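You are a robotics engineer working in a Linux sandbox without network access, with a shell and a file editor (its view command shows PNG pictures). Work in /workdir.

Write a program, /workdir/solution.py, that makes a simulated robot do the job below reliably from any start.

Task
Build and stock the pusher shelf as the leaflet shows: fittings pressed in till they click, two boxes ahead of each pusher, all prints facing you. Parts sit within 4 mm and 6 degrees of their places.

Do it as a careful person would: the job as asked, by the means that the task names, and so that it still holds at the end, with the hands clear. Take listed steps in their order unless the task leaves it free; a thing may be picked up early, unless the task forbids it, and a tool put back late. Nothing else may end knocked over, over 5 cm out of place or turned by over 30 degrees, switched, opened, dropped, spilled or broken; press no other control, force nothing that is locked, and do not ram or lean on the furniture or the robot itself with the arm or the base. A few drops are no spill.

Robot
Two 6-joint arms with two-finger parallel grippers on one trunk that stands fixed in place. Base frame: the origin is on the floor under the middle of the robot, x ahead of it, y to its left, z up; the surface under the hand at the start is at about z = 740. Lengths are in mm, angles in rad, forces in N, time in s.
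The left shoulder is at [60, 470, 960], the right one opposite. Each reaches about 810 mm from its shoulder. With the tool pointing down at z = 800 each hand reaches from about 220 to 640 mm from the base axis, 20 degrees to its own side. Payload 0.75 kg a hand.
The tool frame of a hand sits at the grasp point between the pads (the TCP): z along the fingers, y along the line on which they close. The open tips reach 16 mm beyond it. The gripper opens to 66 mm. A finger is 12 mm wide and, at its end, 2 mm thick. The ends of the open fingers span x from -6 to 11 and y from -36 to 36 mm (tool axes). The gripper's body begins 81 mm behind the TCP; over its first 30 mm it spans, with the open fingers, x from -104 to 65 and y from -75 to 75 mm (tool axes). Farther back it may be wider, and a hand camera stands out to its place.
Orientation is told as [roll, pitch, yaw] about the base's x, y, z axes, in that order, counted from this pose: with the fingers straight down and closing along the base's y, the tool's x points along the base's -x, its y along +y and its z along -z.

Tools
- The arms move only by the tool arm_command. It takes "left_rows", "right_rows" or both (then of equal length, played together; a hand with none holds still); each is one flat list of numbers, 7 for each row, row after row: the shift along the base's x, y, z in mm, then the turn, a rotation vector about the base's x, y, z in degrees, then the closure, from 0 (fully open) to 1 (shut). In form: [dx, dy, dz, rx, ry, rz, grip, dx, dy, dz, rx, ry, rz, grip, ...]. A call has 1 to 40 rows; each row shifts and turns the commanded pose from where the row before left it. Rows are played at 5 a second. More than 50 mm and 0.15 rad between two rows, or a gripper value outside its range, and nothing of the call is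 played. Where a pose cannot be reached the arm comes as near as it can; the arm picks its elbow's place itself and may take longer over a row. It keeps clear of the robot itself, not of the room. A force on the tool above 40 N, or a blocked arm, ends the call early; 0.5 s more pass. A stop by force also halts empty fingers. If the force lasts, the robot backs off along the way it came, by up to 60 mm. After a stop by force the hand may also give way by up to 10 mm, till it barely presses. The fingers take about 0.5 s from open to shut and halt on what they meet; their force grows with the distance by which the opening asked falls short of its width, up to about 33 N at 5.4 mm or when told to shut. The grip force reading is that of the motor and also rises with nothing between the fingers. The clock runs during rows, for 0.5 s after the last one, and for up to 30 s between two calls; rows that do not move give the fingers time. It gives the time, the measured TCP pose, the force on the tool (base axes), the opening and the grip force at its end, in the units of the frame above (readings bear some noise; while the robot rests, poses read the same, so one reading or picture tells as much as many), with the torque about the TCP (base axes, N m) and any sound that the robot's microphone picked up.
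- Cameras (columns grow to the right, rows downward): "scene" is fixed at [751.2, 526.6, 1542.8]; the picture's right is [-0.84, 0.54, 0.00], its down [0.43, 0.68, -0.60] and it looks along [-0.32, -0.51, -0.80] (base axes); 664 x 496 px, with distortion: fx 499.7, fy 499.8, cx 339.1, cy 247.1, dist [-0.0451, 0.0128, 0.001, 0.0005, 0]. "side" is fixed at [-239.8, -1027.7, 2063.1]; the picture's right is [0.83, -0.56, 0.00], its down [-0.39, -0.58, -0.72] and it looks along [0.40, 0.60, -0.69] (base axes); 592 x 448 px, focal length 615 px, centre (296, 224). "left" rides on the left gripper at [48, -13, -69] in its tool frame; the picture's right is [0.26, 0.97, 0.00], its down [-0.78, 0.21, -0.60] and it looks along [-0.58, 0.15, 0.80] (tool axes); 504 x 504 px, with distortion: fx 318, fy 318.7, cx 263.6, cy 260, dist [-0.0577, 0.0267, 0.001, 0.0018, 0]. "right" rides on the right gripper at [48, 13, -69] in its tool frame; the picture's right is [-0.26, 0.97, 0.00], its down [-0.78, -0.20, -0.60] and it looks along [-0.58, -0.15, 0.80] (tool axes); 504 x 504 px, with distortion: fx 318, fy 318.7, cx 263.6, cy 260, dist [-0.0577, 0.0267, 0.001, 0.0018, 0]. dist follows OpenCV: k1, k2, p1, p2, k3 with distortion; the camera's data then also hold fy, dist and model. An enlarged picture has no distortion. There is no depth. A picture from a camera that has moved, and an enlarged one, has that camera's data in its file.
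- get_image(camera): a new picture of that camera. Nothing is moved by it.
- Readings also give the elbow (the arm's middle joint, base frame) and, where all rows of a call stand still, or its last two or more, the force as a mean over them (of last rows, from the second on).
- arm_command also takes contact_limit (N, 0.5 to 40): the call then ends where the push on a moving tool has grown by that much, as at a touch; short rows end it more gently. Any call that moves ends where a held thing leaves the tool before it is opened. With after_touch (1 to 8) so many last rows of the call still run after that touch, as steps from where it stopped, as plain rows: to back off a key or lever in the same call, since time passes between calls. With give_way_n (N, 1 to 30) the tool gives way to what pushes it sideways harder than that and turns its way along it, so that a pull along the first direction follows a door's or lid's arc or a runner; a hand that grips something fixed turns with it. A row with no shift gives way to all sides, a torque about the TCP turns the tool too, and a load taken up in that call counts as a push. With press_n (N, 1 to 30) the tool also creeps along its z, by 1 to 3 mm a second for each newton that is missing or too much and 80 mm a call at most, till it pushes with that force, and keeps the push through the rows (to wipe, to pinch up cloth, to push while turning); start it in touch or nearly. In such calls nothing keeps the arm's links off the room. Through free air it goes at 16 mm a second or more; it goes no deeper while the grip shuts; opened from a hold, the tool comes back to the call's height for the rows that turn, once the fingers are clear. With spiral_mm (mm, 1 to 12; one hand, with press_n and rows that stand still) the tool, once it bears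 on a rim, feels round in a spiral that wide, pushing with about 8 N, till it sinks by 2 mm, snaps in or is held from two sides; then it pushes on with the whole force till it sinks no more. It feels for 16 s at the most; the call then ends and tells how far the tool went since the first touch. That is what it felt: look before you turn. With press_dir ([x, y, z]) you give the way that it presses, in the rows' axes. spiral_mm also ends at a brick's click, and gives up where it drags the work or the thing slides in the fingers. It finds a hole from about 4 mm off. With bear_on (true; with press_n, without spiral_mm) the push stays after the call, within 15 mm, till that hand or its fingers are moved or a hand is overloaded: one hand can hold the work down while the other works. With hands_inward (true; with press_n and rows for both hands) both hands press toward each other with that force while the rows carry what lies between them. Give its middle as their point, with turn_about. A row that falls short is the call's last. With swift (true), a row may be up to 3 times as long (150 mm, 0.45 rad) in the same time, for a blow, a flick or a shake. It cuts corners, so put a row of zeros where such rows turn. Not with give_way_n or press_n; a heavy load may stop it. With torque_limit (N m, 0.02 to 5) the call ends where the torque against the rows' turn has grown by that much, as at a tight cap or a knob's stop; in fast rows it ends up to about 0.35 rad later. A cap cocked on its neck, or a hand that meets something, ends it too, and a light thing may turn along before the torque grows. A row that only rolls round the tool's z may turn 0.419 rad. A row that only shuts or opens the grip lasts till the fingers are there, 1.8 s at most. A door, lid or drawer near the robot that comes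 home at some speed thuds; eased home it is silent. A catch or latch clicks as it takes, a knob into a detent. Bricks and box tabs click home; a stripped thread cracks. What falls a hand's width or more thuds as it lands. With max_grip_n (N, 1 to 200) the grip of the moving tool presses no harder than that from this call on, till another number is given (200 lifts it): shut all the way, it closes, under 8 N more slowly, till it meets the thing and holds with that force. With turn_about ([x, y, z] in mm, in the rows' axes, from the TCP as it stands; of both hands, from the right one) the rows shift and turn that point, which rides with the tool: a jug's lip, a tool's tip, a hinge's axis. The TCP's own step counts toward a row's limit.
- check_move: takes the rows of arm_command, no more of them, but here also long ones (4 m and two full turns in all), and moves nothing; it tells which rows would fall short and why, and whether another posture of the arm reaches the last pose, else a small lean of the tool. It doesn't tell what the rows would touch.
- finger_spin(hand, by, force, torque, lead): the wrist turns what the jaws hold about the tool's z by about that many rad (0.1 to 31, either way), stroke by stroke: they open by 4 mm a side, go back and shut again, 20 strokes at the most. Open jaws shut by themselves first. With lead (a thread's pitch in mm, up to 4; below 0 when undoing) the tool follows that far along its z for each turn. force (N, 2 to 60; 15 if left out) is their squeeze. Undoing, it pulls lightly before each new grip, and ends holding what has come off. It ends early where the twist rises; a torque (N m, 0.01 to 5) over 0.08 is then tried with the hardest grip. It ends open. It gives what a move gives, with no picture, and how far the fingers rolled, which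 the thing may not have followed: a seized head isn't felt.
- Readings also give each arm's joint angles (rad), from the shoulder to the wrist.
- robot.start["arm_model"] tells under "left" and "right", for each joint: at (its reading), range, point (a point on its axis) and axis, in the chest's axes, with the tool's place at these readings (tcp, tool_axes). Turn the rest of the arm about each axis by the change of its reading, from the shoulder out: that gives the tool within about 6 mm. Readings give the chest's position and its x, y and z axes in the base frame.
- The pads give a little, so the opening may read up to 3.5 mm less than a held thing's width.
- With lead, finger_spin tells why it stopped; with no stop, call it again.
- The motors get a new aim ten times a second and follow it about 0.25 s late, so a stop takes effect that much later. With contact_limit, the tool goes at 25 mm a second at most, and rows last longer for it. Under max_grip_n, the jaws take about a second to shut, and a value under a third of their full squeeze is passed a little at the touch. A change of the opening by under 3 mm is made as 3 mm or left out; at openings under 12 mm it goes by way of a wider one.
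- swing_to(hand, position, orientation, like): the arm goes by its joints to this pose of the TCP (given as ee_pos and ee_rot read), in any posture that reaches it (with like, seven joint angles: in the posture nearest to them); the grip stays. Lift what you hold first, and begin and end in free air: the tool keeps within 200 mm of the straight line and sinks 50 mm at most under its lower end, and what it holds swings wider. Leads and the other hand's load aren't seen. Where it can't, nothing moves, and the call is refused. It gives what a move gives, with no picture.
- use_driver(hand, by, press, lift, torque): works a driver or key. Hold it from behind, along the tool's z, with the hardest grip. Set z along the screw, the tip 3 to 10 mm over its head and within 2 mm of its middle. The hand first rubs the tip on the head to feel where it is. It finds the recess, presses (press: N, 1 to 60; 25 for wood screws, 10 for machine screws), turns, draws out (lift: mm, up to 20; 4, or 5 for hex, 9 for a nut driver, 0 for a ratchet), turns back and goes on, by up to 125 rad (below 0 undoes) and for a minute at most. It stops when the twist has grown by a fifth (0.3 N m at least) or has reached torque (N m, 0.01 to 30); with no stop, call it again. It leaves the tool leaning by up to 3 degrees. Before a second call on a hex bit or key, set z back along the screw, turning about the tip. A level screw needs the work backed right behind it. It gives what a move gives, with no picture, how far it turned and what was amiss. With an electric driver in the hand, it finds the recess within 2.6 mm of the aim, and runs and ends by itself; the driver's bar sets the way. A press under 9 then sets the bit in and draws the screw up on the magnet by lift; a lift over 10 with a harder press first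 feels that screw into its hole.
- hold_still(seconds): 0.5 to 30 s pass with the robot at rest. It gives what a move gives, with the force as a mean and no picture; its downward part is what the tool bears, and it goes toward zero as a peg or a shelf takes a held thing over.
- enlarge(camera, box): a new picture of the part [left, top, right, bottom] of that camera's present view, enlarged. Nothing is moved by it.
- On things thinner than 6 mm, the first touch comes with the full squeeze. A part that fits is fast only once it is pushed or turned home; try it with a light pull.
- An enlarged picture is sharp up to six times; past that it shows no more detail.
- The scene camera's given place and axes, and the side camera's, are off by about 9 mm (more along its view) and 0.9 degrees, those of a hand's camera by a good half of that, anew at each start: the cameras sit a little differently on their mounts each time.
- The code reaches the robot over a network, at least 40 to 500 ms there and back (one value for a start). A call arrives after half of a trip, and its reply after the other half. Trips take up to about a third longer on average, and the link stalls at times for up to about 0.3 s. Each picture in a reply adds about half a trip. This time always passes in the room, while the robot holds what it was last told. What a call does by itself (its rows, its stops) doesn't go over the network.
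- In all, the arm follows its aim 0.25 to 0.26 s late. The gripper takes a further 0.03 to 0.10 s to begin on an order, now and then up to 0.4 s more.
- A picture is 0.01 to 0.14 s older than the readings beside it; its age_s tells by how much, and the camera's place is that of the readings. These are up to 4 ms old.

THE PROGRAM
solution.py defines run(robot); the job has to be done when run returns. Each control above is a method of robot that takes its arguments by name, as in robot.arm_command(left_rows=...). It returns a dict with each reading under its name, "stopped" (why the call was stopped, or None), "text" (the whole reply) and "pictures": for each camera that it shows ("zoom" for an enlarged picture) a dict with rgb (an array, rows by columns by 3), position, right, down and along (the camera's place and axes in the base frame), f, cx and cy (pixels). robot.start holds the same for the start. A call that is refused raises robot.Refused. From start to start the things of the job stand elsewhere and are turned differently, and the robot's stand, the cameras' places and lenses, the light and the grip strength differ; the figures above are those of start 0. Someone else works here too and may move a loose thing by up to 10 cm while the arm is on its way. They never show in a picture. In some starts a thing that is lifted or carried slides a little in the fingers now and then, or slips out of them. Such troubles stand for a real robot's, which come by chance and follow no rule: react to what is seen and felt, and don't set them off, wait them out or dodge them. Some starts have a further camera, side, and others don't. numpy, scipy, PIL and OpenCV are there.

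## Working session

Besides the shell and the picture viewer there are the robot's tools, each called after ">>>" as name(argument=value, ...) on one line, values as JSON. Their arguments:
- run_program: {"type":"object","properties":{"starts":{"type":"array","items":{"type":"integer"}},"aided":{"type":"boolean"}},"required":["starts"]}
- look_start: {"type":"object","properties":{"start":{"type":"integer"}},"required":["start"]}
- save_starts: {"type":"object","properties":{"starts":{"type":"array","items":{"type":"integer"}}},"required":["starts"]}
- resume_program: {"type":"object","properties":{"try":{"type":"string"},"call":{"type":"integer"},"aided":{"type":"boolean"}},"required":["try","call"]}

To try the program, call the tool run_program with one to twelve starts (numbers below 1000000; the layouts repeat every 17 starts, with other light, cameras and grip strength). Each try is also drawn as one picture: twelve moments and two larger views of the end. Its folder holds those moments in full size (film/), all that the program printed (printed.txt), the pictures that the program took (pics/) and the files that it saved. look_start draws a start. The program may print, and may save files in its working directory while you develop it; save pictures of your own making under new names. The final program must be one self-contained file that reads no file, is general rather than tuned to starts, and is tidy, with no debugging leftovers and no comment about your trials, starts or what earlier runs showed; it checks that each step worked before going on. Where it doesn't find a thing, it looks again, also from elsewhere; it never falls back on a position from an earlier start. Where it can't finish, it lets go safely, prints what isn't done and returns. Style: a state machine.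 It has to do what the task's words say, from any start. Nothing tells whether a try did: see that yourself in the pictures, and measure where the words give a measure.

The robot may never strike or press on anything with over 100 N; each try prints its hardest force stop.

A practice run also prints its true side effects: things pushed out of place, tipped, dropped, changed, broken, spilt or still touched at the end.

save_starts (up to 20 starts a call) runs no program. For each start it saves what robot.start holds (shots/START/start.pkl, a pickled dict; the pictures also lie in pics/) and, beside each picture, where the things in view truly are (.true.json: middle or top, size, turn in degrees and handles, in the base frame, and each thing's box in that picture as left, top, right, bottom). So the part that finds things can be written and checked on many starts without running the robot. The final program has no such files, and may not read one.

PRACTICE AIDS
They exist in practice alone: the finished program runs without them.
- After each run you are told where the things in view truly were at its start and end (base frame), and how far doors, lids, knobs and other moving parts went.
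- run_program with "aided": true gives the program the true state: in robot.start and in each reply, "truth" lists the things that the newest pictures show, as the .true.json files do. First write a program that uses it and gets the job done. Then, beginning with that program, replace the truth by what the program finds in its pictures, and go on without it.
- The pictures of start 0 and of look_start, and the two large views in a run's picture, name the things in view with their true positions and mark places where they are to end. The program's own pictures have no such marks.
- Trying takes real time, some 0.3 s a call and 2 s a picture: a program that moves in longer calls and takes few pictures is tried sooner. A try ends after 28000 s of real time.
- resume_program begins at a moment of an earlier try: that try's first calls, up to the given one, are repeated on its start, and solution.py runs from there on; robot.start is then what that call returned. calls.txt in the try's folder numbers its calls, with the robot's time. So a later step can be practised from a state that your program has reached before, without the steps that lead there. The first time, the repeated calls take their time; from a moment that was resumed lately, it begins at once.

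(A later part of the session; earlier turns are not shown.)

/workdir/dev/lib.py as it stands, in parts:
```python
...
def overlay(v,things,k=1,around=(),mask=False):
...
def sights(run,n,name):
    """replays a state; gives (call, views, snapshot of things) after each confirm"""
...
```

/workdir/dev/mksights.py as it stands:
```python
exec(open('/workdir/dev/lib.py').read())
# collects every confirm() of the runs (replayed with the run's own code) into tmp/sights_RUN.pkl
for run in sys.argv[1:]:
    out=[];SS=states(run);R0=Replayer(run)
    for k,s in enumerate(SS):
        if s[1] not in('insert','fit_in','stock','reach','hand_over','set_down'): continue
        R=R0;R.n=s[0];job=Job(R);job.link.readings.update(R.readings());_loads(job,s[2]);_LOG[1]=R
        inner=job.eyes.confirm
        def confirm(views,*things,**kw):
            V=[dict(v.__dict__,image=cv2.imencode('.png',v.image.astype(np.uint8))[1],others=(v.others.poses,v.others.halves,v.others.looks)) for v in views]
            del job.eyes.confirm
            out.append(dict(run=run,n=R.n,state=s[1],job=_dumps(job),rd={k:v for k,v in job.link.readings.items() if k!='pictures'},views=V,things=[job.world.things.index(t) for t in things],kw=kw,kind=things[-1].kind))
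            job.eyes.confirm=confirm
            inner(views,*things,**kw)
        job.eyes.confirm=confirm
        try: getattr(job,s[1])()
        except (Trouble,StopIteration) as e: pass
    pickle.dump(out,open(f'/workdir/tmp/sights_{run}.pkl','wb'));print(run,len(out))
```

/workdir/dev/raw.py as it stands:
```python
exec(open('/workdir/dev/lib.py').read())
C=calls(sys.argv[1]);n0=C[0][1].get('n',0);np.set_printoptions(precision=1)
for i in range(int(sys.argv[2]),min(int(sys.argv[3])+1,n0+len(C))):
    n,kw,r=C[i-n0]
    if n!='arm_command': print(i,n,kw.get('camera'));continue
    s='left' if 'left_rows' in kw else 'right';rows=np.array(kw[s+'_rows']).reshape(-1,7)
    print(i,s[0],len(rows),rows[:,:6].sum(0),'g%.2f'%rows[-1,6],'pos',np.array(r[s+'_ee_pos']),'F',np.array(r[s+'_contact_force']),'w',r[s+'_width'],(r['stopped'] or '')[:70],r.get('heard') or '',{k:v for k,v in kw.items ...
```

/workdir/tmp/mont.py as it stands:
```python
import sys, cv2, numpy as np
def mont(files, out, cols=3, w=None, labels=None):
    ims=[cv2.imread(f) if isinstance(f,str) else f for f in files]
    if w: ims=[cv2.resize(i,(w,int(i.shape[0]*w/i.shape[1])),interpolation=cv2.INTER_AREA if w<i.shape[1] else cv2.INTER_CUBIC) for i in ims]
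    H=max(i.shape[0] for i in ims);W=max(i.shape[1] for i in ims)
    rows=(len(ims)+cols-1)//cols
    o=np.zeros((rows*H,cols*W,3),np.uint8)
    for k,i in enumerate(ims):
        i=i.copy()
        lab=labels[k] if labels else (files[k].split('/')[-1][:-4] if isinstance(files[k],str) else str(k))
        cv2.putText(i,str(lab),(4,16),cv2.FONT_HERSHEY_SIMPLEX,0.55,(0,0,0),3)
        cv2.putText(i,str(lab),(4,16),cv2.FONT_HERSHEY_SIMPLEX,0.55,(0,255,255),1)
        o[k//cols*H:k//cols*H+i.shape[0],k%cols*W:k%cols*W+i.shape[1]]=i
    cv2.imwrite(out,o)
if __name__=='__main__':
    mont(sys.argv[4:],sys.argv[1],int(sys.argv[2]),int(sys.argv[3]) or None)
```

```bash
cd /workdir; ls runs/050_start77 runs/050_start77/film; ls runs/050_start77/pics | head -5; df -h . | tail -1; export OMP_NUM_THREADS=1 OPENBLAS_NUM_THREADS=1; (nohup python3 dev/mksights.py 050_start77 050_start67 050_start68 050_start81 050_start73 050_start69 > tmp/mk.log 2>&1 &) ; grep -n "TROUBLE" runs/050_start77/log.txt | head -3; python3 dev/brief.py 050_start77 745 850 1 | cut -c1-250
```

```text
runs/050_start77:
calls.pkl
calls.txt
film
film.png
log.txt
pics
printed.txt
solution.py
states.pkl

runs/050_start77/film:
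00_0s.png
01_55s.png
02_96s.png
03_196s.png
04_309s.png
05_435s.png
06_678s.png
07_889s.png
08_1100s.png
09_1377s.png
10_1615s.png
11_1966s.png
000_left.json
000_left.png
000_right.json
000_right.png
000_scene.json
/dev/vda        252G   13G   69G  16% /
431:  TROUBLE in reach the teal has been moved
440:  TROUBLE in reach the teal has been moved
450:  TROUBLE in choose no teal is known
 !!choose no teal is known
 765:recover
 765:search !!choose no teal is known
 795:recover
 795:search !!choose no teal is known
 825:recover
 825:search
```

View /workdir/runs/050_start81/film.png

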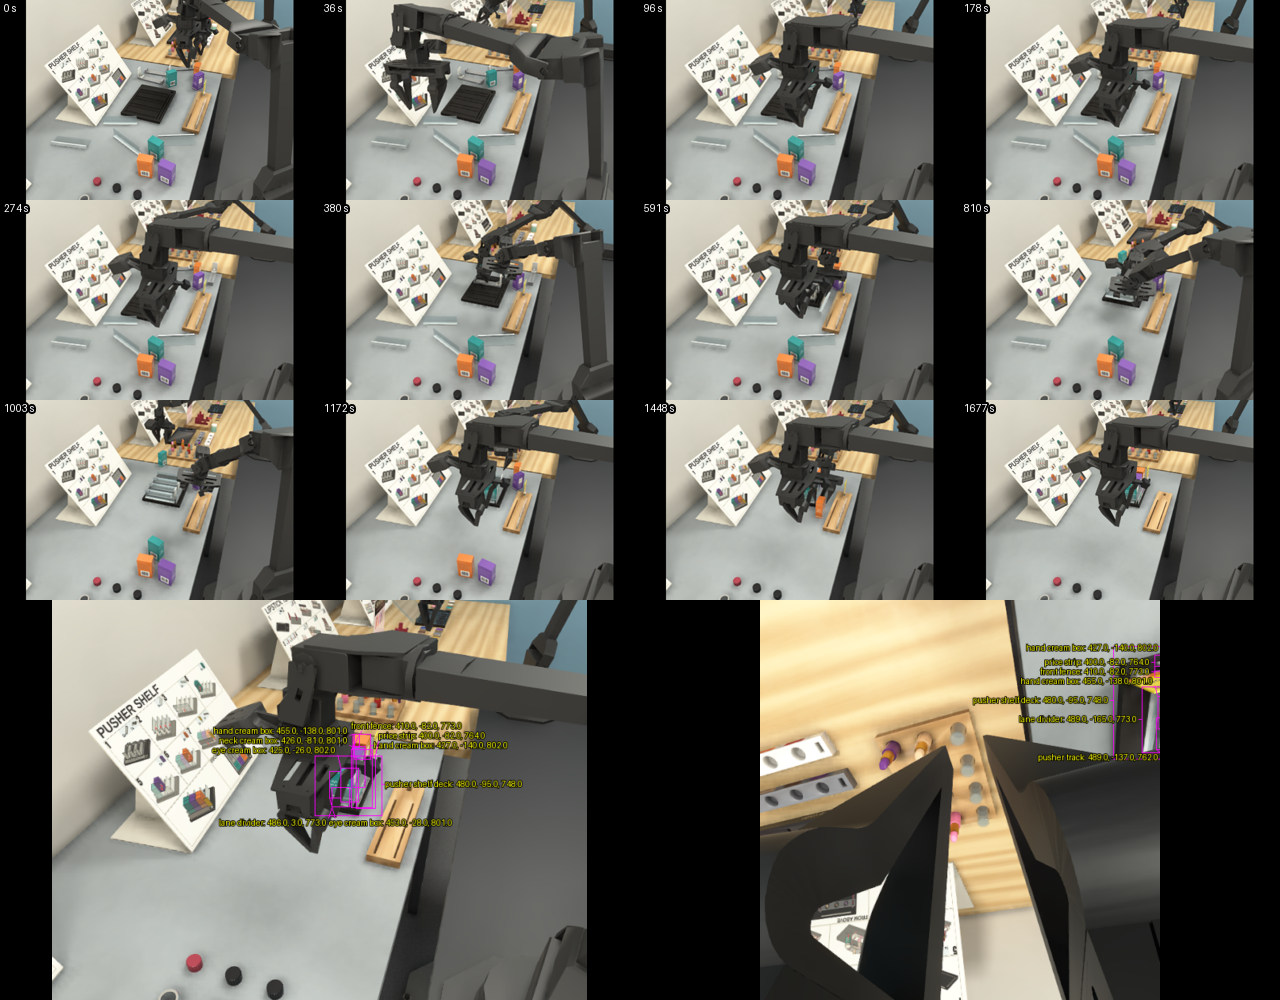

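```bash
cd /workdir; export OMP_NUM_THREADS=1 OPENBLAS_NUM_THREADS=1; tail -5 runs/050_start81/calls.txt; python3 dev/raw.py 050_start81 926 931 | cut -c1-200; tail -4 runs/050_start81/log.txt; ls runs/050_start81/pics | tail -6;  python3 dev/brief.py 050_start77 640 765 1 | cut -c1-250
```

```text
927 1664.8 s arm_command
928 1666.7 s arm_command
929 1668.4 s arm_command
930 1673.1 s arm_command
931 1676.8 s arm_command
926 r 5 [19.1 14.4 28.8  3.4 -4.2 -0.5] g1.00 pos [ 406.3 -187.7  777.4] F [-1.4 -0.6 -4.2] w 8.8   
927 r 1 [0. 0. 0. 0. 0. 0.] g0.79 pos [ 407.6 -186.6  778.2] F [ 0.1  0.8 -1.6] w 13.9   
928 r 6 [ 0.5 -5.3 30.1  0.5 -0.5 -0.5] g0.79 pos [ 409.8 -187.   810.1] F [ 2.7  1.  -2.7] w 13.9   
929 r 5 [ 4.   4.2 48.4  1.  -1.1  0.2] g0.79 pos [ 412.9 -184.7  856.5] F [-0.7  0.3 -3.8] w 13.9   
930 l 20 [ 92.  450.5 144.7   4.1  34.8  69.4] g0.00 pos [ 340.5  397.7 1044.2] F [ 2.7 -1.7  0.5] w 65.9   
931 r 15 [ -86.3 -216.1  178.2   -4.7   15.   -89.8] g0.79 pos [ 335.8 -396.7 1047.1] F [2.7 0.5 0. ] w 13.9   
[929 t=1668] choose 
[929 t=1668] park 
[931 t=1677] report 
END 931 1676.8 cpu 203 MB 467
973_zoom.json
973_zoom.png
978_right.json
978_right.png
979_zoom.json
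979_zoom.png
 h0 P8@66.2 P13@66.0 P20@65.8 SNAP P22@65.0
[650 t=1069] reach teal first teal box score 30 [(right, 28, 8)] h0 h0
 657:pick 658 take width 26.3 tip [339.6 -123.3 806.6]
 659:insert
 663:stock h0 S[-0.7 -33.1 45.3 -0.6 0.3 -0.2] h1 h1 S[0 5.5 43.1 0.2 -0.8 0.5] h2 S[4.1 4.9 44.9 0 -0.9 -0.1] h1
 683:check S[0 0.2 2.1 0.1 0.9 0.1]
[688 t=1131] reach teal None score 26 [(left, 28, 0)] h2 h1
 698:pick 699 take width 26.3 tip [390.8 265.3 805.5]
 700:set_down h0
[707 t=1159] reach teal second teal box score 30 [(right, 28, 8)] !!reach the teal has been moved
 711:recover
 713:search
[722 t=1191] reach teal second teal box score 30 [(right, 28, 8)] !!reach the teal has been moved
 725:recover
 726:search !!choose no teal is known
 765:recover
 765:search
```

```bash
cd /workdir; export OMP_NUM_THREADS=1 OPENBLAS_NUM_THREADS=1; sed -n 420,445p runs/050_start77/log.txt | cut -c1-260; cat > tmp/q.py <<'E'
exec(open('/workdir/dev/lib.py').read())
S=sights('050_start77',700,'set_down')+sights('050_start77',707,'reach')
ims=[]
for n,V,things,idx in S:
    t=things[idx[-1]];ims.append(overlay(V[0],[t],1,[u for u in things if u is not t]));print(n,t.middle)
cv2.imwrite('tmp/a.png',np.hstack(ims))
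E
python3 tmp/q.py
```

```text
    696 home_in 2 moves left [ 0.5 -0.2  1.4]
    698 home_in 1 moves left [ 0.6  0.5 -0.7]
[698 t=1144] pick 
    699 take width 26.3 tip [390.8 265.3 805.5]
[700 t=1147] set_down 
    702 home_in 0 moves left [0.8 0.1 2.2]
    704 ease F [ 0.6 -2.6  0.4] tip [321.1  -1.5 804.8]
      try 36 [-0.9 -0.7  0. ]      try 32 [-0.6  1.   0. ]      try 42 [-1.1 -2.5  0. ]    707 measure te39 st49 or68 st53 fl46 d=[-1.7 -0.9  0.   0.   0.   0.4] drift [-1 -4 -2 10  3  0] 0.1s
[707 t=1159] choose 
[707 t=1159] reach teal second teal box score 30 at [318.2  -2.4 781. ] legs [('right', 28, 8)]
      try 43 [ 0.8 -0.   0. ]      try 34 [1.3 3.4 0. ]      try 57 [1.3 5.3 0. ]    711 measure te56 st74 st55 fl49 d=[-1.1  0.6  0.   0.   0.  -0.2] drift [ 0 -2 -1  5  1  0] 0.1s
  TROUBLE in reach the teal has been moved
[711 t=1169] recover 
[713 t=1172] search 
      try 51 [ 0.1 -1.6  0. ]      try 51 [-1.7 -0.6  0. ]      try 36 [-1.  -3.6  0. ]    722 measure or68 de36 st67 fe18 fl56 di52 di39 tr31 tr42 d=[-0.4  2.2  0.   0.   0.   0.2] drift [ 2  2  1 -1  1  5] [ 2  2  1 -1  1  5] [ 2  2  1 -1  1  5] 0.6s
    722 measure pu65 de37 fe19 di51 di44 tr36 tr43 tr36 di49 d=[-1.6  4.3 -0.   0.   0.  -1.2] drift [ 1  0  2 -1  2  1] [ 1  0  2 -1  2  1] 0.4s
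    722 measure or61 st52 st76 d=[ 1.6  0.8  0.   0.   0.  -1.8] drift [ 0  0  3  0  0 -1] [ 0  0  3  0  0 -1] [ 0  0  3  0  0 -1] 0.2s
[722 t=1191] choose 
[722 t=1191] reach teal second teal box score 30 at [318.8  -0.8 781. ] legs [('right', 28, 8)]
      try 44 [ 0.5 -1.2  0. ]      try 34 [1.  2.1 0. ]      try 58 [1.1 4.1 0. ]    725 measure te57 st79 st48 fl52 d=[-1.1  0.6  0.   0.   0.   0.1] drift [ 0 -2 -1  5  0  0] 0.1s
  TROUBLE in reach the teal has been moved
[725 t=1202] recover 
[726 t=1204] search 
    734 measure or65 de33 st72 fe26 fl52 di44 di22 tr0 tr50 pu31 d=[-0.  -1.8  0.   0.   0.   0.4] drift [-1 -1  0  2  2 -3] [-1 -1  0  2  2 -3] 0.3s
    734 measure pu28 de40 or63 fe23 di16 di44 di25 tr33 tr0 tr40 di62 d=[0. 0. 0. 0. 0. 0.] drift [-1 -1  0  2  2 -3] [-1 -1  0  2  2 -3] 0.4s
      try 45 [-1.   0.2  0. ]      try 73 [-0.4  1.7  0. ]      try 73 [1.  2.8 0. ]      try 72 [  1.8 -36.7   0. ]      try 48 [-2.6  4.9  0. ]    765 measure or64 de43 st75 fe44 fl42 di46 di53 tr50 tr61 d=[-0.7 -0.9  0.   0.   0.  -0.4] drift [3 1 0 2 1 8] 
ended the teal has been moved
707 [318.2  -2.4 781. ]
711 [318.4   3.5 794. ]
```

View /workdir/tmp/a.png

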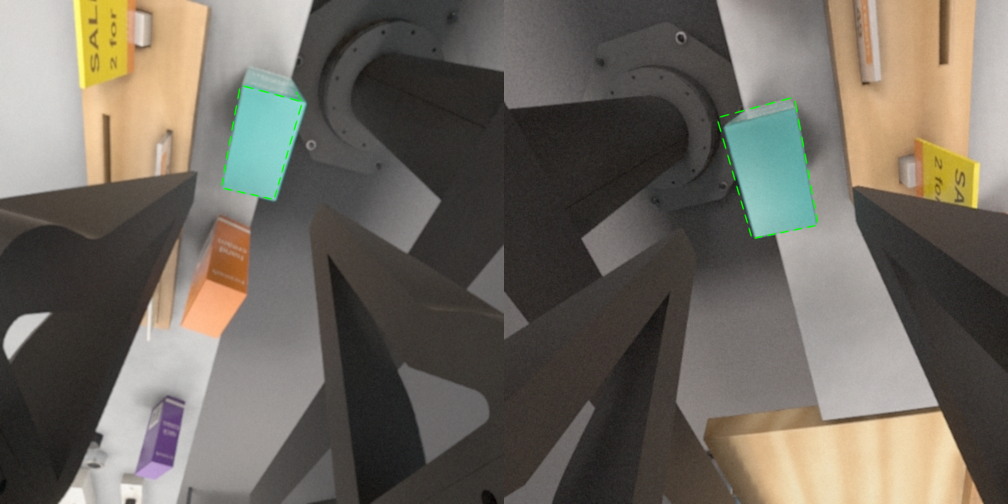

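```bash
cd /workdir; wc -l src/*; cat tmp/mk.log | tail -20; ps aux | grep -c mksights; nproc; free -g
```

```text
   162 src/a_geometry.py
   310 src/b_shapes.py
   450 src/c_vision.py
   235 src/d_arm.py
   476 src/e_plan.py
   211 src/f_eyes.py
   583 src/g_job.py
  2427 total
2
2
               total        used        free      shared  buff/cache   available
Mem:               3           0           2           0           0           3
Swap:              0           0           0
```

```bash
cd /workdir; cat src/f_eyes.py
```

```text
# ----------------------------------------------------------------------------------------------- looking

FIXED = np.zeros(6)
ON_TABLE = np.array([4, 4, 0, 0, 0, 0.04])
IN_SLOT = np.array([1.5, 1.5, 1, 0.04, 0.015, 0.015])
BORNE = np.array([6, 6, 3, 0.02, 0.02, 0.12])
ON_DECK = np.array([2.5, 2.5, 2.5, 0.08, 0.04, 0.03])
IN_LANE = np.array([2.5, 0.7, 2.5, 0.012, 0.06, 0.012])
JOINT_DRIFT = np.array([0.003, 0.003, 0.003, 0.006, 0.006, 0.006])
FAR, NEAR = (26, 16, 9, 5, 3), (18, 12, 12, 8, 5, 3, 3)
FOUND, SURE = 0.3, 0.45
# Pale and clear things are easily imagined in other things' edges, so more is asked of them.
LEAST_MERIT = {"track": 0.5, "divider": 0.7, "fence": 0.55, "strip": 0.55}

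# Viewpoints of the left arm, mirrored for the right: x, y, azimuth, elevation, distance and roll.
DECK_VIEWS = ((0, 0, -10, 45, 380, 25), (0, 0, -85, 48, 340, -20), (0, 0, -125, 58, 350, 0), (0, 0, -45, 70, 330, 40))
CLOSE_VIEWS = ((0, 0, -30, 80, 360, 0), (0, 0, 15, 58, 340, 0), (0, 0, -85, 58, 340, 0))
TABLE_VIEWS = ((370, 60, -25, 78, 370, 0), (560, 60, -35, 62, 400, 0), (330, 330, 0, 80, 400, 0), (600, 340, 0, 68, 410, 0),
               (480, 430, -75, 85, 400, 0), (480, 230, -80, 62, 370, 0), (480, 330, 70, 65, 360, 0))
TABLE_REGION = np.array([[190.0, -520.0], [850.0, 580.0]])


class Eyes:
    """Takes pictures with the hand cameras and brings the world up to date from them."""

    def __init__(self, link, world):
        self.link, self.world, self.arms = link, world, world.arms

    def look(self, arm, target=None, radius=110.0):
        """A view from where the hand is; with a target, the part around it enlarged."""
        if target is None:
            picture = self.link.call("get_image", camera=arm.side)["pictures"][arm.side]
        else:
            lens = self.link.robot.start["pictures"][arm.side]
            x, y, depth = apply(invert(arm.tool @ arm.mount), target)
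            size = min(lens["rgb"].shape[:2])
            half = np.clip(radius * lens["f"] / depth, 45, size / 2)
            column, row = np.clip(np.array([x, y]) * lens["f"] / depth + [lens["cx"], lens["cy"]], half, size - half)
            box = [int(edge) for edge in (column - half, row - half, column + half, row + half)]
            picture = self.link.call("enlarge", camera=arm.side, box=box)["pictures"]["zoom"]
        view, other = View(picture, arm), self.arms[OTHER[arm.side]]
        view.others = arm_blocks(other.side, other.joints, other.width)
        return view

    def measure(self, views, freedoms, reaches, steady=None):
        """Fits things, each with its freedom, and the drift of the joints, except those of a steady arm.

        Gives the share of each outline that fits.  Nothing is changed if the first thing is not there.
        """
        world, things = self.world, list(freedoms)
        starts = np.array([world.likely_pose(thing) for thing in things])
        pivots = np.array([make_pose(start[:3, :3], TIP) if thing in world.holders
                           else shift(*thing.shape.hull.at(start).corners().mean((0, 1))) for thing, start in zip(things, starts)])
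        spreads = np.array([FIXED if side == steady else JOINT_DRIFT for side in self.arms] + list(freedoms.values()))
        initial = np.array([arm.offsets - arm.usual_offsets for arm in self.arms.values()] + [FIXED] * len(things))
        free = spreads > 0

        def place(values):
            motions = initial.copy()
            motions[free] = values
            for arm, drift in zip(self.arms.values(), motions):
                arm.offsets = arm.usual_offsets + drift
            for view in views:
                arm = self.arms[view.side]
                view.pose = tool_pose(arm.side, view.joints + arm.offsets) @ arm.mount
            world.set_local_poses(dict(zip(things, pivots @ twist(motions[2:]) @ invert(pivots) @ starts)))

        around = [thing for thing in world.things if thing not in freedoms]
        match = fit(views, things, place, spreads[free], reaches, around, initial=initial[free], thorough=True)
        shares = {thing: share(match, index) for index, thing in enumerate(things)}
        if shares[things[0]] < FOUND:
            place(initial[free])
        world.set_local_poses({thing: start for thing, start in zip(things[1:], starts[1:])
                               if shares[thing] < (FOUND if thing in world.holders or thing.base else SURE)})
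        return shares

    def freedom(self, thing):
        """How far a thing may have shifted and turned; the ends of the clear fence are too faint to trust."""
        world = self.world
        trust = np.array([0.4 if thing.kind == "fence" else 1, 1, 1, 1, 1, 1])
        if thing in world.holders:
            _, closing, along = abs(world.local_pose(thing)[:3, :3])
            return trust * np.append(2.5 - 2.1 * closing, 0.027 + 0.053 * closing - 0.015 * along)
        if thing.base is world.stand:
            return trust * IN_SLOT
        if thing.base and thing.kind in BOX_LOOKS:
            return IN_LANE
        return ON_DECK if thing in world.aboard else ON_TABLE

    def landmarks(self, views, *things):
        """Things, and the others near them that the views show, each with its freedom."""
        hulls = join([thing.hull for thing in things])
        near = [thing for thing in self.world.things if thing.kind != "leaflet" and not (thing.base and thing.kind in BOX_LOOKS)
                and thing not in self.world.holders and thing.hull.gap(hulls, 80) < 80 and any(view.shows(thing.hull.corners()).any() for view in views)]
        return {thing: FIXED if thing.base and thing not in things else self.freedom(thing) for thing in (*things, *near)}

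    def with_riders(self, thing):
        """A thing with a wide freedom, and what it carries."""
        return {thing: 1.5 * self.freedom(thing), **{rider: FIXED for rider in self.world.things if rider.base is thing}}

    def catch(self, views, thing):
        """Tries a thing at several poses near its own, as it may have slid, and keeps the one that fits best."""
        world = self.world
        steady = OTHER[world.holders[thing].side] if thing in world.holders else None
        freedoms = self.with_riders(thing)

        def present():
            return world.local_pose(thing), [arm.offsets for arm in self.arms.values()]

        def restore(pose, offsets):
            for arm, own in zip(self.arms.values(), offsets):
                arm.offsets = own
            world.set_local_poses({thing: pose})

        pose, offsets = best = present()
        guesses = list(pose @ shift(*thing.shape.slides.T))
        if steady:
            guesses += list(shift(*TIP) @ turn(Y, np.array([-15, -8, 8, 15]) * DEG) @ shift(*-TIP) @ pose)
        least = FOUND
        for k, guess in enumerate(guesses):
            restore(guess, offsets)
            found = self.measure(views, freedoms, FAR, steady)[thing] - 0.09 * (k > 0)
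            if found > least:
                least, best = found, present()
            if least > 0.8:
                break
        restore(*best)

    def confirm(self, views, *things, afresh=False):
        """Measures things among their neighbours; it is trouble if one is not about where it was."""
        shares = dict.fromkeys(things, 0) if afresh else self.measure(views, self.landmarks(views, *things), NEAR)
        doubtful = [thing for thing in things if shares[thing] < SURE]
        for thing in dict.fromkeys(thing.base if thing.base is self.world.stand else thing for thing in doubtful):
            self.catch(views, thing)
        if doubtful:
            shares = self.measure(views, self.landmarks(views, *things), NEAR)
        for thing in things:
            if shares[thing] < FOUND:
                raise Trouble(f"the {thing.kind} is not where it was")

    # -- finding things

    def find(self, views, wanted, region, toppled=False):
        """Searches a region for things that are not known yet, as many of each kind as are wanted."""
        world, wanted = self.world, Counter(wanted)
        chart = Chart([view.without(world.things) for view in views], *region)
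        guesses = [guess for kind, count in wanted.items() for guess in
                   candidates(chart, kind, SHAPES[kind].rests[:None if toppled or kind == "divider" else 1], 2 * count + 2)]
        for merit, thing in sorted(guesses, key=lambda guess: -guess[0]):
            if merit > LEAST_MERIT.get(thing.kind, FOUND) and wanted[thing.kind] > 0 and world.has_room_for(thing):
                wanted[thing.kind] -= 1
                world.things.append(thing if thing.kind in BOX_LOOKS else polished(chart.views, thing))

    def audit(self, views):
        """Finds deck and stand anew, and forgets the parts on the table that the views show to be gone."""
        world = self.world
        for base in (world.deck, world.stand):
            self.follow(views, base)
        for thing in (thing for thing in world.loose if not thing.base):
            shown = [view for view in best_views(views, thing) if view.shows(thing.hull.corners()).mean() > 0.7]
            if len(shown) > 1 and self.measure(shown, self.landmarks(shown, thing), NEAR)[thing] * (0.5 + likeness(shown, thing)) < SURE:
                world.things.remove(thing)

    def follow(self, views, base):
        """Looks for the deck or the stand at and around its old place; what it carries goes along."""
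        world, old = self.world, base.pose
        chart = Chart(views, old[:2, 3] - 240, old[:2, 3] + 240)
        found = [rival.pose for merit, rival in candidates(chart, "slab" if base is world.deck else "stand", [np.eye(4)], 3) if merit > FOUND]
        best, least = old, FOUND
        for k, pose in enumerate([old, *found]):
            world.set_local_poses({base: pose @ turn(Z, np.pi * (pose[:2, X] @ old[:2, X] < 0))})
            shown = [view for view in best_views(views, base) if view.shows(base.hull.corners()).mean() > 0.6]
            if len(shown) > 1:
                merit = self.measure(shown, self.with_riders(base), FAR)[base] - 0.03 * (k > 0)
                if merit > least:
                    best, least = base.pose, merit
            elif k == 0:
                break
        world.set_local_poses({base: best})

    def find_stand_parts(self, views):
        """Finds which way round the stand is, by its flag, and what it holds."""
        stand = self.world.stand

        def yellowness(pose):
            card = apply(pose @ IN_STAND["flag"], [(x, 0, z) for x in (-12, 0, 12) for z in (35, 55, 75)])
            return sum((view.shows(card) & hues(view.image)["yellow"][tuple(view.project(card).astype(int).clip(0, 500).T[::-1])]).sum()
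                       for view in views)

        stand.pose = max((stand.pose, stand.pose @ turn(Z, np.pi)), key=yellowness)
        self.world.expect_in_stand(IN_STAND)

    def find_leaflet(self, views):
        """The leaflet's board stands behind the deck; if it is not seen, it is taken to be right behind it."""
        world = self.world
        back, (x, y) = world.deck.hull.corners()[..., X].max(), world.deck.pose[:2, 3]
        chart = Chart([view.without(world.things) for view in views], (x + 60, y - 200), (x + 330, y + 200))
        boards = [Thing("leaflet", on_table(*pose[:2, 3], FACING_ROBOT + wrap(2 * (yaw_of(pose) - FACING_ROBOT)) / 2))
                  for pose in chart.search("leaflet", np.eye(4), 4)]
        guesses = [(share(settle(best_views(views, board, 5), board, reaches=(20, 12, 7, 4, 3))), board) for board in boards]
        guesses = [(found, board) for found, board in guesses if found > 0.45 and board.pose[X, 3] > back]
        world.things.append(max(guesses, key=lambda guess: guess[0])[1] if guesses
                            else Thing("leaflet", on_table(back + 50, y, FACING_ROBOT)))

    def recalibrate(self, views, reaches):
        things = [thing for thing in self.world.things if thing.kind in ("deck", "stand", *BOX_LOOKS)]
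        fit(views, things, *calibration(self.arms, views, things, 0.5), reaches)
        for arm in self.arms.values():
            arm.usual_offsets = arm.offsets
```

```bash
cd /workdir; cat src/g_job.py | head -300
```

```text
# --------------------------------------------------------------------------------------------------- job

# How the helper best looks at a part that goes in: azimuth, elevation and distance.
OUTLOOKS = {"fence": (-62, 36, 300), "strip": (-55, 28, 300), "flag": (-50, 28, 330)}
# How high over its seat a fitting may be let go, and how hard a part is pressed in the fingers and under them.
ENTERED = {"track": 4.7, "divider": 3.3, "fence": 6, "strip": 8, "flag": 5}
PRESS_HELD = {"track": 8, "divider": 26, "fence": 29, "strip": 12, "flag": 26}
PRESS_FREE = {**dict.fromkeys(CLICKING, 32), "strip": 12, **dict.fromkeys(BOX_LOOKS, 9)}


class Job:
    """The state machine.  Each state is a method that does one step, checks it and gives the next state."""

    TROUBLES = 25

    def __init__(self, robot):
        self.link = Link(robot)
        self.arms = {side: Arm(self.link, side) for side in SIGN}
        self.world = World(self.arms)
        self.eyes = Eyes(self.link, self.world)
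        self.builder, self.helper = self.arms[BUILDER], self.arms[HELPER]
        self.todo = list(STEPS)
        self.unread = []
        self.plan = self.focus = None
        self.troubles = self.retries = self.presses = 0

    def run(self, state=None):
        state = state or self.calibrate
        while state:
            try:
                state = state()
            except Trouble as trouble:
                print(f"Trouble: {trouble}")
                self.troubles += 1
                state = self.recover if self.troubles < self.TROUBLES + 4 else self.report if state == self.give_up else self.give_up

    # -- moving about

    def move(self, arm, joints):
        """Takes an arm along a free route; the other arm makes room if it has nothing to hold."""
        other = self.arms[OTHER[arm.side]]
        crowded = arm.blocks(joints).gap(other.blocks(), 40) < 40
        route = None if crowded and not other.load else self.world.route(arm, joints)
        if route is None and not other.load:
            self.send_home(other)
            route = self.world.route(arm, joints)
        if route is None:
            raise Trouble(f"the {arm.side} arm has no free way")
        arm.follow(route)

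    def send_home(self, arm):
        if abs(arm.joints - HOME[arm.side]).max() > 0.1:
            route = self.world.route(arm, HOME[arm.side])
            if route is None:
                raise Trouble(f"the {arm.side} arm has no free way home")
            arm.follow(route)

    def hover(self, arm, tool, heights=(70, 95, 120, 150)):
        """Brings the tool to the least height above a pose at which all is clear, with the other arm out of the way."""
        other = self.arms[OTHER[arm.side]]
        if not other.load and arm.blocks(solve_joints(arm.side, tool)).gap(other.blocks(), 60) < 60:
            self.send_home(other)
        options = [solve_joints(arm.side, raised(arm.side, tool, height)) for height in heights]
        gaps = arm.blocks(np.array(options)).gap(self.world.obstacles(), 18)
        self.move(arm, options[gaps.argmax()])

    def tour(self, viewpoints, centre=(0, 0), sides=SIGN):
        """Views from each of these viewpoints, about a centre, that the free arms can take."""
        views = []
        for arm in (self.arms[side] for side in sides if not self.arms[side].load):
            sign = SIGN[arm.side]
            arm.open_to(FULL_OPENING)
            for x, y, *angles in np.array(viewpoints) * [1, sign, sign, 1, 1, sign]:
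                joints = self.world.viewpoint(arm, (centre[X] + x, centre[Y] + y, TABLE), *angles)
                if joints is not None:
                    self.move(arm, joints)
                    views.append(self.eyes.look(arm))
            self.send_home(arm)
        return views

    def missing(self, *kinds):
        """How many things of each kind are needed but not known."""
        needed = Counter(step.kind for step in self.todo if not kinds or step.kind in kinds)
        return needed - Counter(thing.kind for thing in self.world.things if thing not in self.world.built)

    def varied(self, viewpoints):
        """After a trouble, things are looked at from other places than before."""
        return np.array(viewpoints) + self.world.random.normal(0, (25, 25, 15, 5, 15, 10), np.shape(viewpoints)) * (self.troubles > 0)

    def note_prints(self, views, things):
        self.unread += [box for box in things if box.kind in BOX_LOOKS and read_prints(views, box, self.world.things) < 0.5]

    # -- states: getting to know the table

    def calibrate(self):
        """Finds each camera's place on its hand."""
        for arm in self.arms.values():
            arm.offsets = arm.usual_offsets = np.zeros(6)
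            arm.rise(max(1040 - arm.tool[Z, 3], 1))
        for arm in self.arms.values():
            arm.follow([HOME[arm.side]])
        for arm in self.arms.values():
            arm.follow([solve_joints(arm.side, shift(560, 220 * SIGN[arm.side], 1050) @ turn(Y, -45 * DEG) @ TOOL_DOWN)])
            widths = {}
            for opening in (40, 16):
                arm.open_to(opening)
                widths[self.eyes.look(arm)] = arm.width
            if share(calibrate_mount(arm, widths)) < 0.4:
                raise Trouble(f"the {arm.side} camera does not show the fingers clearly")
        return self.survey

    def survey(self):
        """Calibrates the joints on the deck, and finds everything on the table."""
        world, eyes = self.world, self.eyes
        world.things = []
        views = self.tour(self.varied(TABLE_VIEWS))
        sightings = sight_deck(views)
        if not sightings:
            raise Trouble("the deck is not to be seen")
        closer = self.tour(self.varied(DECK_VIEWS), np.median([pose[:2, 3] for pose in sightings.values()], 0))
        views += closer
        world.deck = calibrate_on_deck(self.arms, {**sightings, **sight_deck(closer)})
        world.things = [world.deck]
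        eyes.recalibrate(views, (8, 5, 3, 3))
        eyes.find(views, {"stand": 1, **self.missing(*BOX_LOOKS)}, TABLE_REGION)
        eyes.recalibrate(views, (8, 5, 3, 3))
        world.stand = next((thing for thing in world.things if thing.kind == "stand"), None)
        if world.stand is None or self.missing(*BOX_LOOKS).total() > 1:
            world.stand = None
            raise Trouble("the stand and the boxes are not all to be seen")
        eyes.find_stand_parts(views)
        eyes.find(views, self.missing(), TABLE_REGION)
        corners = join([thing.hull for thing in world.things]).corners()[..., :2]
        world.bounds = np.array([corners.min((0, 1)) - [0, 15], corners.max((0, 1))])
        eyes.find_leaflet(views)
        self.note_prints(views, world.loose)
        return self.search if self.missing() else self.choose

    def search(self):
        """Looks again: around the place where something went wrong, then all over the table.

        What is found nowhere may still be, hard to see, where it was, or in the stand: the hand will look closely.
        """
        world, views, known = self.world, [], list(self.world.things)
        if self.focus is not None:
            views = self.tour(self.varied(CLOSE_VIEWS), self.focus, sorted(SIGN, key=lambda side: norm(SHOULDER[side][:2] - self.focus))[:1])
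            self.eyes.audit(views)
            self.eyes.find(views, self.missing(), self.focus + [[-230], [230]], toppled=True)
        if self.missing() or self.focus is None:
            views += self.tour(self.varied(TABLE_VIEWS))
            self.eyes.audit(views)
            self.eyes.find(views, self.missing(), TABLE_REGION, toppled=True)
            for thing in known:
                if thing not in world.things and self.missing(thing.kind) and world.has_room_for(thing):
                    world.things.append(thing)
            world.expect_in_stand(self.missing(*IN_STAND))
        self.note_prints(views, [thing for thing in world.things if thing not in known])
        self.focus = None
        return self.choose

    def read_box(self):
        """Looks squarely at both broad faces of a box whose front is in doubt."""
        box, views = self.plan.thing, []
        arm = self.arms[self.plan.legs[0].side]
        arm.open_to(FULL_OPENING)
        for normal in (box.pose[:3, Y], -box.pose[:3, Y]):
            points = box.middle + 16 * normal + np.outer((-20, 0, 20), box.pose[:3, Z])
            joints = self.world.viewpoint(arm, box.middle, np.arctan2(normal[Y], normal[X]) / DEG + 180, 55, 260, points=points)
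            if joints is not None and normal[Z] > -0.5:
                self.move(arm, joints)
                views.append(self.eyes.look(arm))
                self.eyes.confirm(views[-1:], box)
        read_prints(views, box, self.world.things)
        self.unread.remove(box)
        return self.choose

    # -- states: bringing a part

    def choose(self):
        world, self.plan, self.retries = self.world, None, 0
        if not self.todo or self.troubles >= self.TROUBLES:
            return self.park
        steps = [step for step in self.todo if step.stage == self.todo[0].stage]
        things = [thing for thing in world.loose if thing.kind == steps[0].kind]
        things = [thing for thing in things if thing in world.aboard] or things
        if not things:
            raise Trouble(f"no {steps[0].kind} is known")
        if world.deck_is_placed():
            self.plan = world.plan_part(steps, things)
        if not self.plan and not world.deck_is_placed(strictly=True):
            self.plan = world.plan_deck([step for step in self.todo if step.kind == "track"])
        if not self.plan:
            raise Trouble(f"there is no way to go on with the {steps[0].name}")
        return self.read_box if self.plan.thing in self.unread else self.reach

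    def reach(self):
        """Brings the fingers to their grip on the thing, looking twice on the way down."""
        thing, (side, grip, _) = self.plan.thing, self.plan.legs[0]
        arm = self.arms[side]

        def goal(height=0.0):
            return shift(z=height) @ (levelled(thing.pose @ grip.pose) if grip.width else thing.pose @ grip.pose)

        arm.open_to(max(grip.opening, 45))
        self.hover(arm, goal())
        expected = thing.middle
        self.eyes.confirm([self.eyes.look(arm)], thing, afresh=True)
        if norm(thing.middle - expected) > 12:
            raise Trouble(f"the {thing.kind} has been moved")
        arm.open_to(grip.opening)
        arm.go_straight(goal(22))
        if grip.width:
            self.eyes.confirm([self.eyes.look(arm)], thing)
        arm.home_in(goal(20), tolerance=1.5, tries=2)
        touches = thing is self.world.deck or not grip.width or apply(goal(), TIP)[Z] < TABLE + 2.5 + 4.8 * abs(goal()[Z, X])
        arm.go_straight(goal(3 if touches else 0.5), 8.0)
        left = arm.home_in(goal(2.5 * touches), tolerance=1.2, height_weight=0.25 if touches else 0.7)
        if norm(left * [1, 1, 0.6 if touches else 1]) > 5:
            raise Trouble(f"the {side} hand does not get down to the {thing.kind}")
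        if touches:
            arm.touch_down()
        return self.slide_deck if thing is self.world.deck else self.pick if grip.width else self.drag

    def pick(self):
        side, grip, _ = self.plan.legs[0]
        self.arms[side].take(self.plan.thing, grip)
        self.arms[side].rise(45)
        return self.next_leg()

    def next_leg(self):
        return self.hand_over if len(self.plan.legs) > 1 else self.insert if self.plan.step else self.set_down

    def drag(self):
        """Draws a flat thing along the table under the fingertips."""
        thing, (side, _, poses) = self.plan.thing, self.plan.legs[0]
        arm = self.arms[side]
        arm.push(6)
        arm.haul(poses[-1] @ invert(poses[0]) @ arm.tool)
        arm.ease()
        arm.rise(70)
        thing.pose = poses[-1]
        self.forget(thing)
        self.plan = None
        return self.search

    def slide_deck(self):
        """Takes the deck's weight, and slides and turns it in short moves, making up for how far it trails."""
        world, deck, (side, grip, poses) = self.world, self.world.deck, self.plan.legs[0]
        arm, gripped = self.arms[side], apply(grip.pose, TIP)
        deck.moves += 1
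        if deck.moves % 12 == 0:
            raise Trouble("the deck does not come to its place")
        arm.open_to(0)
        floor = apply(arm.tool, TIP)[Z]
        arm.take_weight(4)
        for pose in (*poses[2:-1:2], *[poses[-1]] * 4):
            lead = yaw_of(invert(deck.pose) @ arm.tool @ invert(grip.pose))
            tips = apply(invert(deck.pose) @ arm.tool, TIP)
            if arm.width < grip.width - 4 or abs(lead) > 28 * DEG or norm(tips - gripped) > 20 or TABLE + tips[Z] > floor + 4.5:
                break
            if norm(difference(deck.pose, pose) * [1, 1, 0, 0, 0, 150]) > 6:
                before = arm.tool
                arm.go_straight(pose @ shift(*tips[:2], floor + 1.5) @ turn(Z, lead) @ shift(*-gripped - (0, 0, TABLE)) @ grip.pose, 10.0)
                world.set_local_poses({deck: flattened(arm.tool @ invert(before) @ deck.pose)})
                views = [self.eyes.look(arm)]
                found = self.eyes.measure(views, {**self.eyes.landmarks(views, deck), deck: BORNE}, (40, *FAR))[deck]
                world.set_local_poses({deck: flattened(deck.pose)})
                if found < FOUND:
                    break
        arm.ease()
        arm.open_to(grip.opening)
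        arm.rise(75)
        self.eyes.confirm([self.eyes.look(arm)], deck, afresh=True)
        return self.choose

    def hand_over(self):
        thing, (giving, taking, *rest) = self.plan.thing, self.plan.legs
        giver, taker = self.arms[giving.side], self.arms[taking.side]

        def goal(distance):
            return thing.pose @ taking.grip.pose @ shift(z=-distance)

        self.move(giver, solve_joints(giver.side, giving.target @ giving.grip.pose))
        taker.open_to(taking.grip.opening + 8)
        self.move(taker, solve_joints(taker.side, goal(65)))
        self.eyes.confirm([self.eyes.look(taker), self.eyes.look(giver)], thing, afresh=True)
        taker.go_straight(goal(28))
        self.eyes.confirm([self.eyes.look(taker), self.eyes.look(giver)], thing)
        taker.home_in(goal(22), tolerance=1.5, tries=2)
        taker.go_straight(goal(0), 10.0)
        taker.home_in(goal(0), tolerance=1.2, tries=2)
        taker.take(thing, taking.grip)
        self.plan = self.plan._replace(legs=[taking, *rest])
        giver.let_go(16)
        giver.go_straight(giver.tool @ shift(z=-giving.grip.opening - 25))
        return self.next_leg()

    def set_down(self):
```

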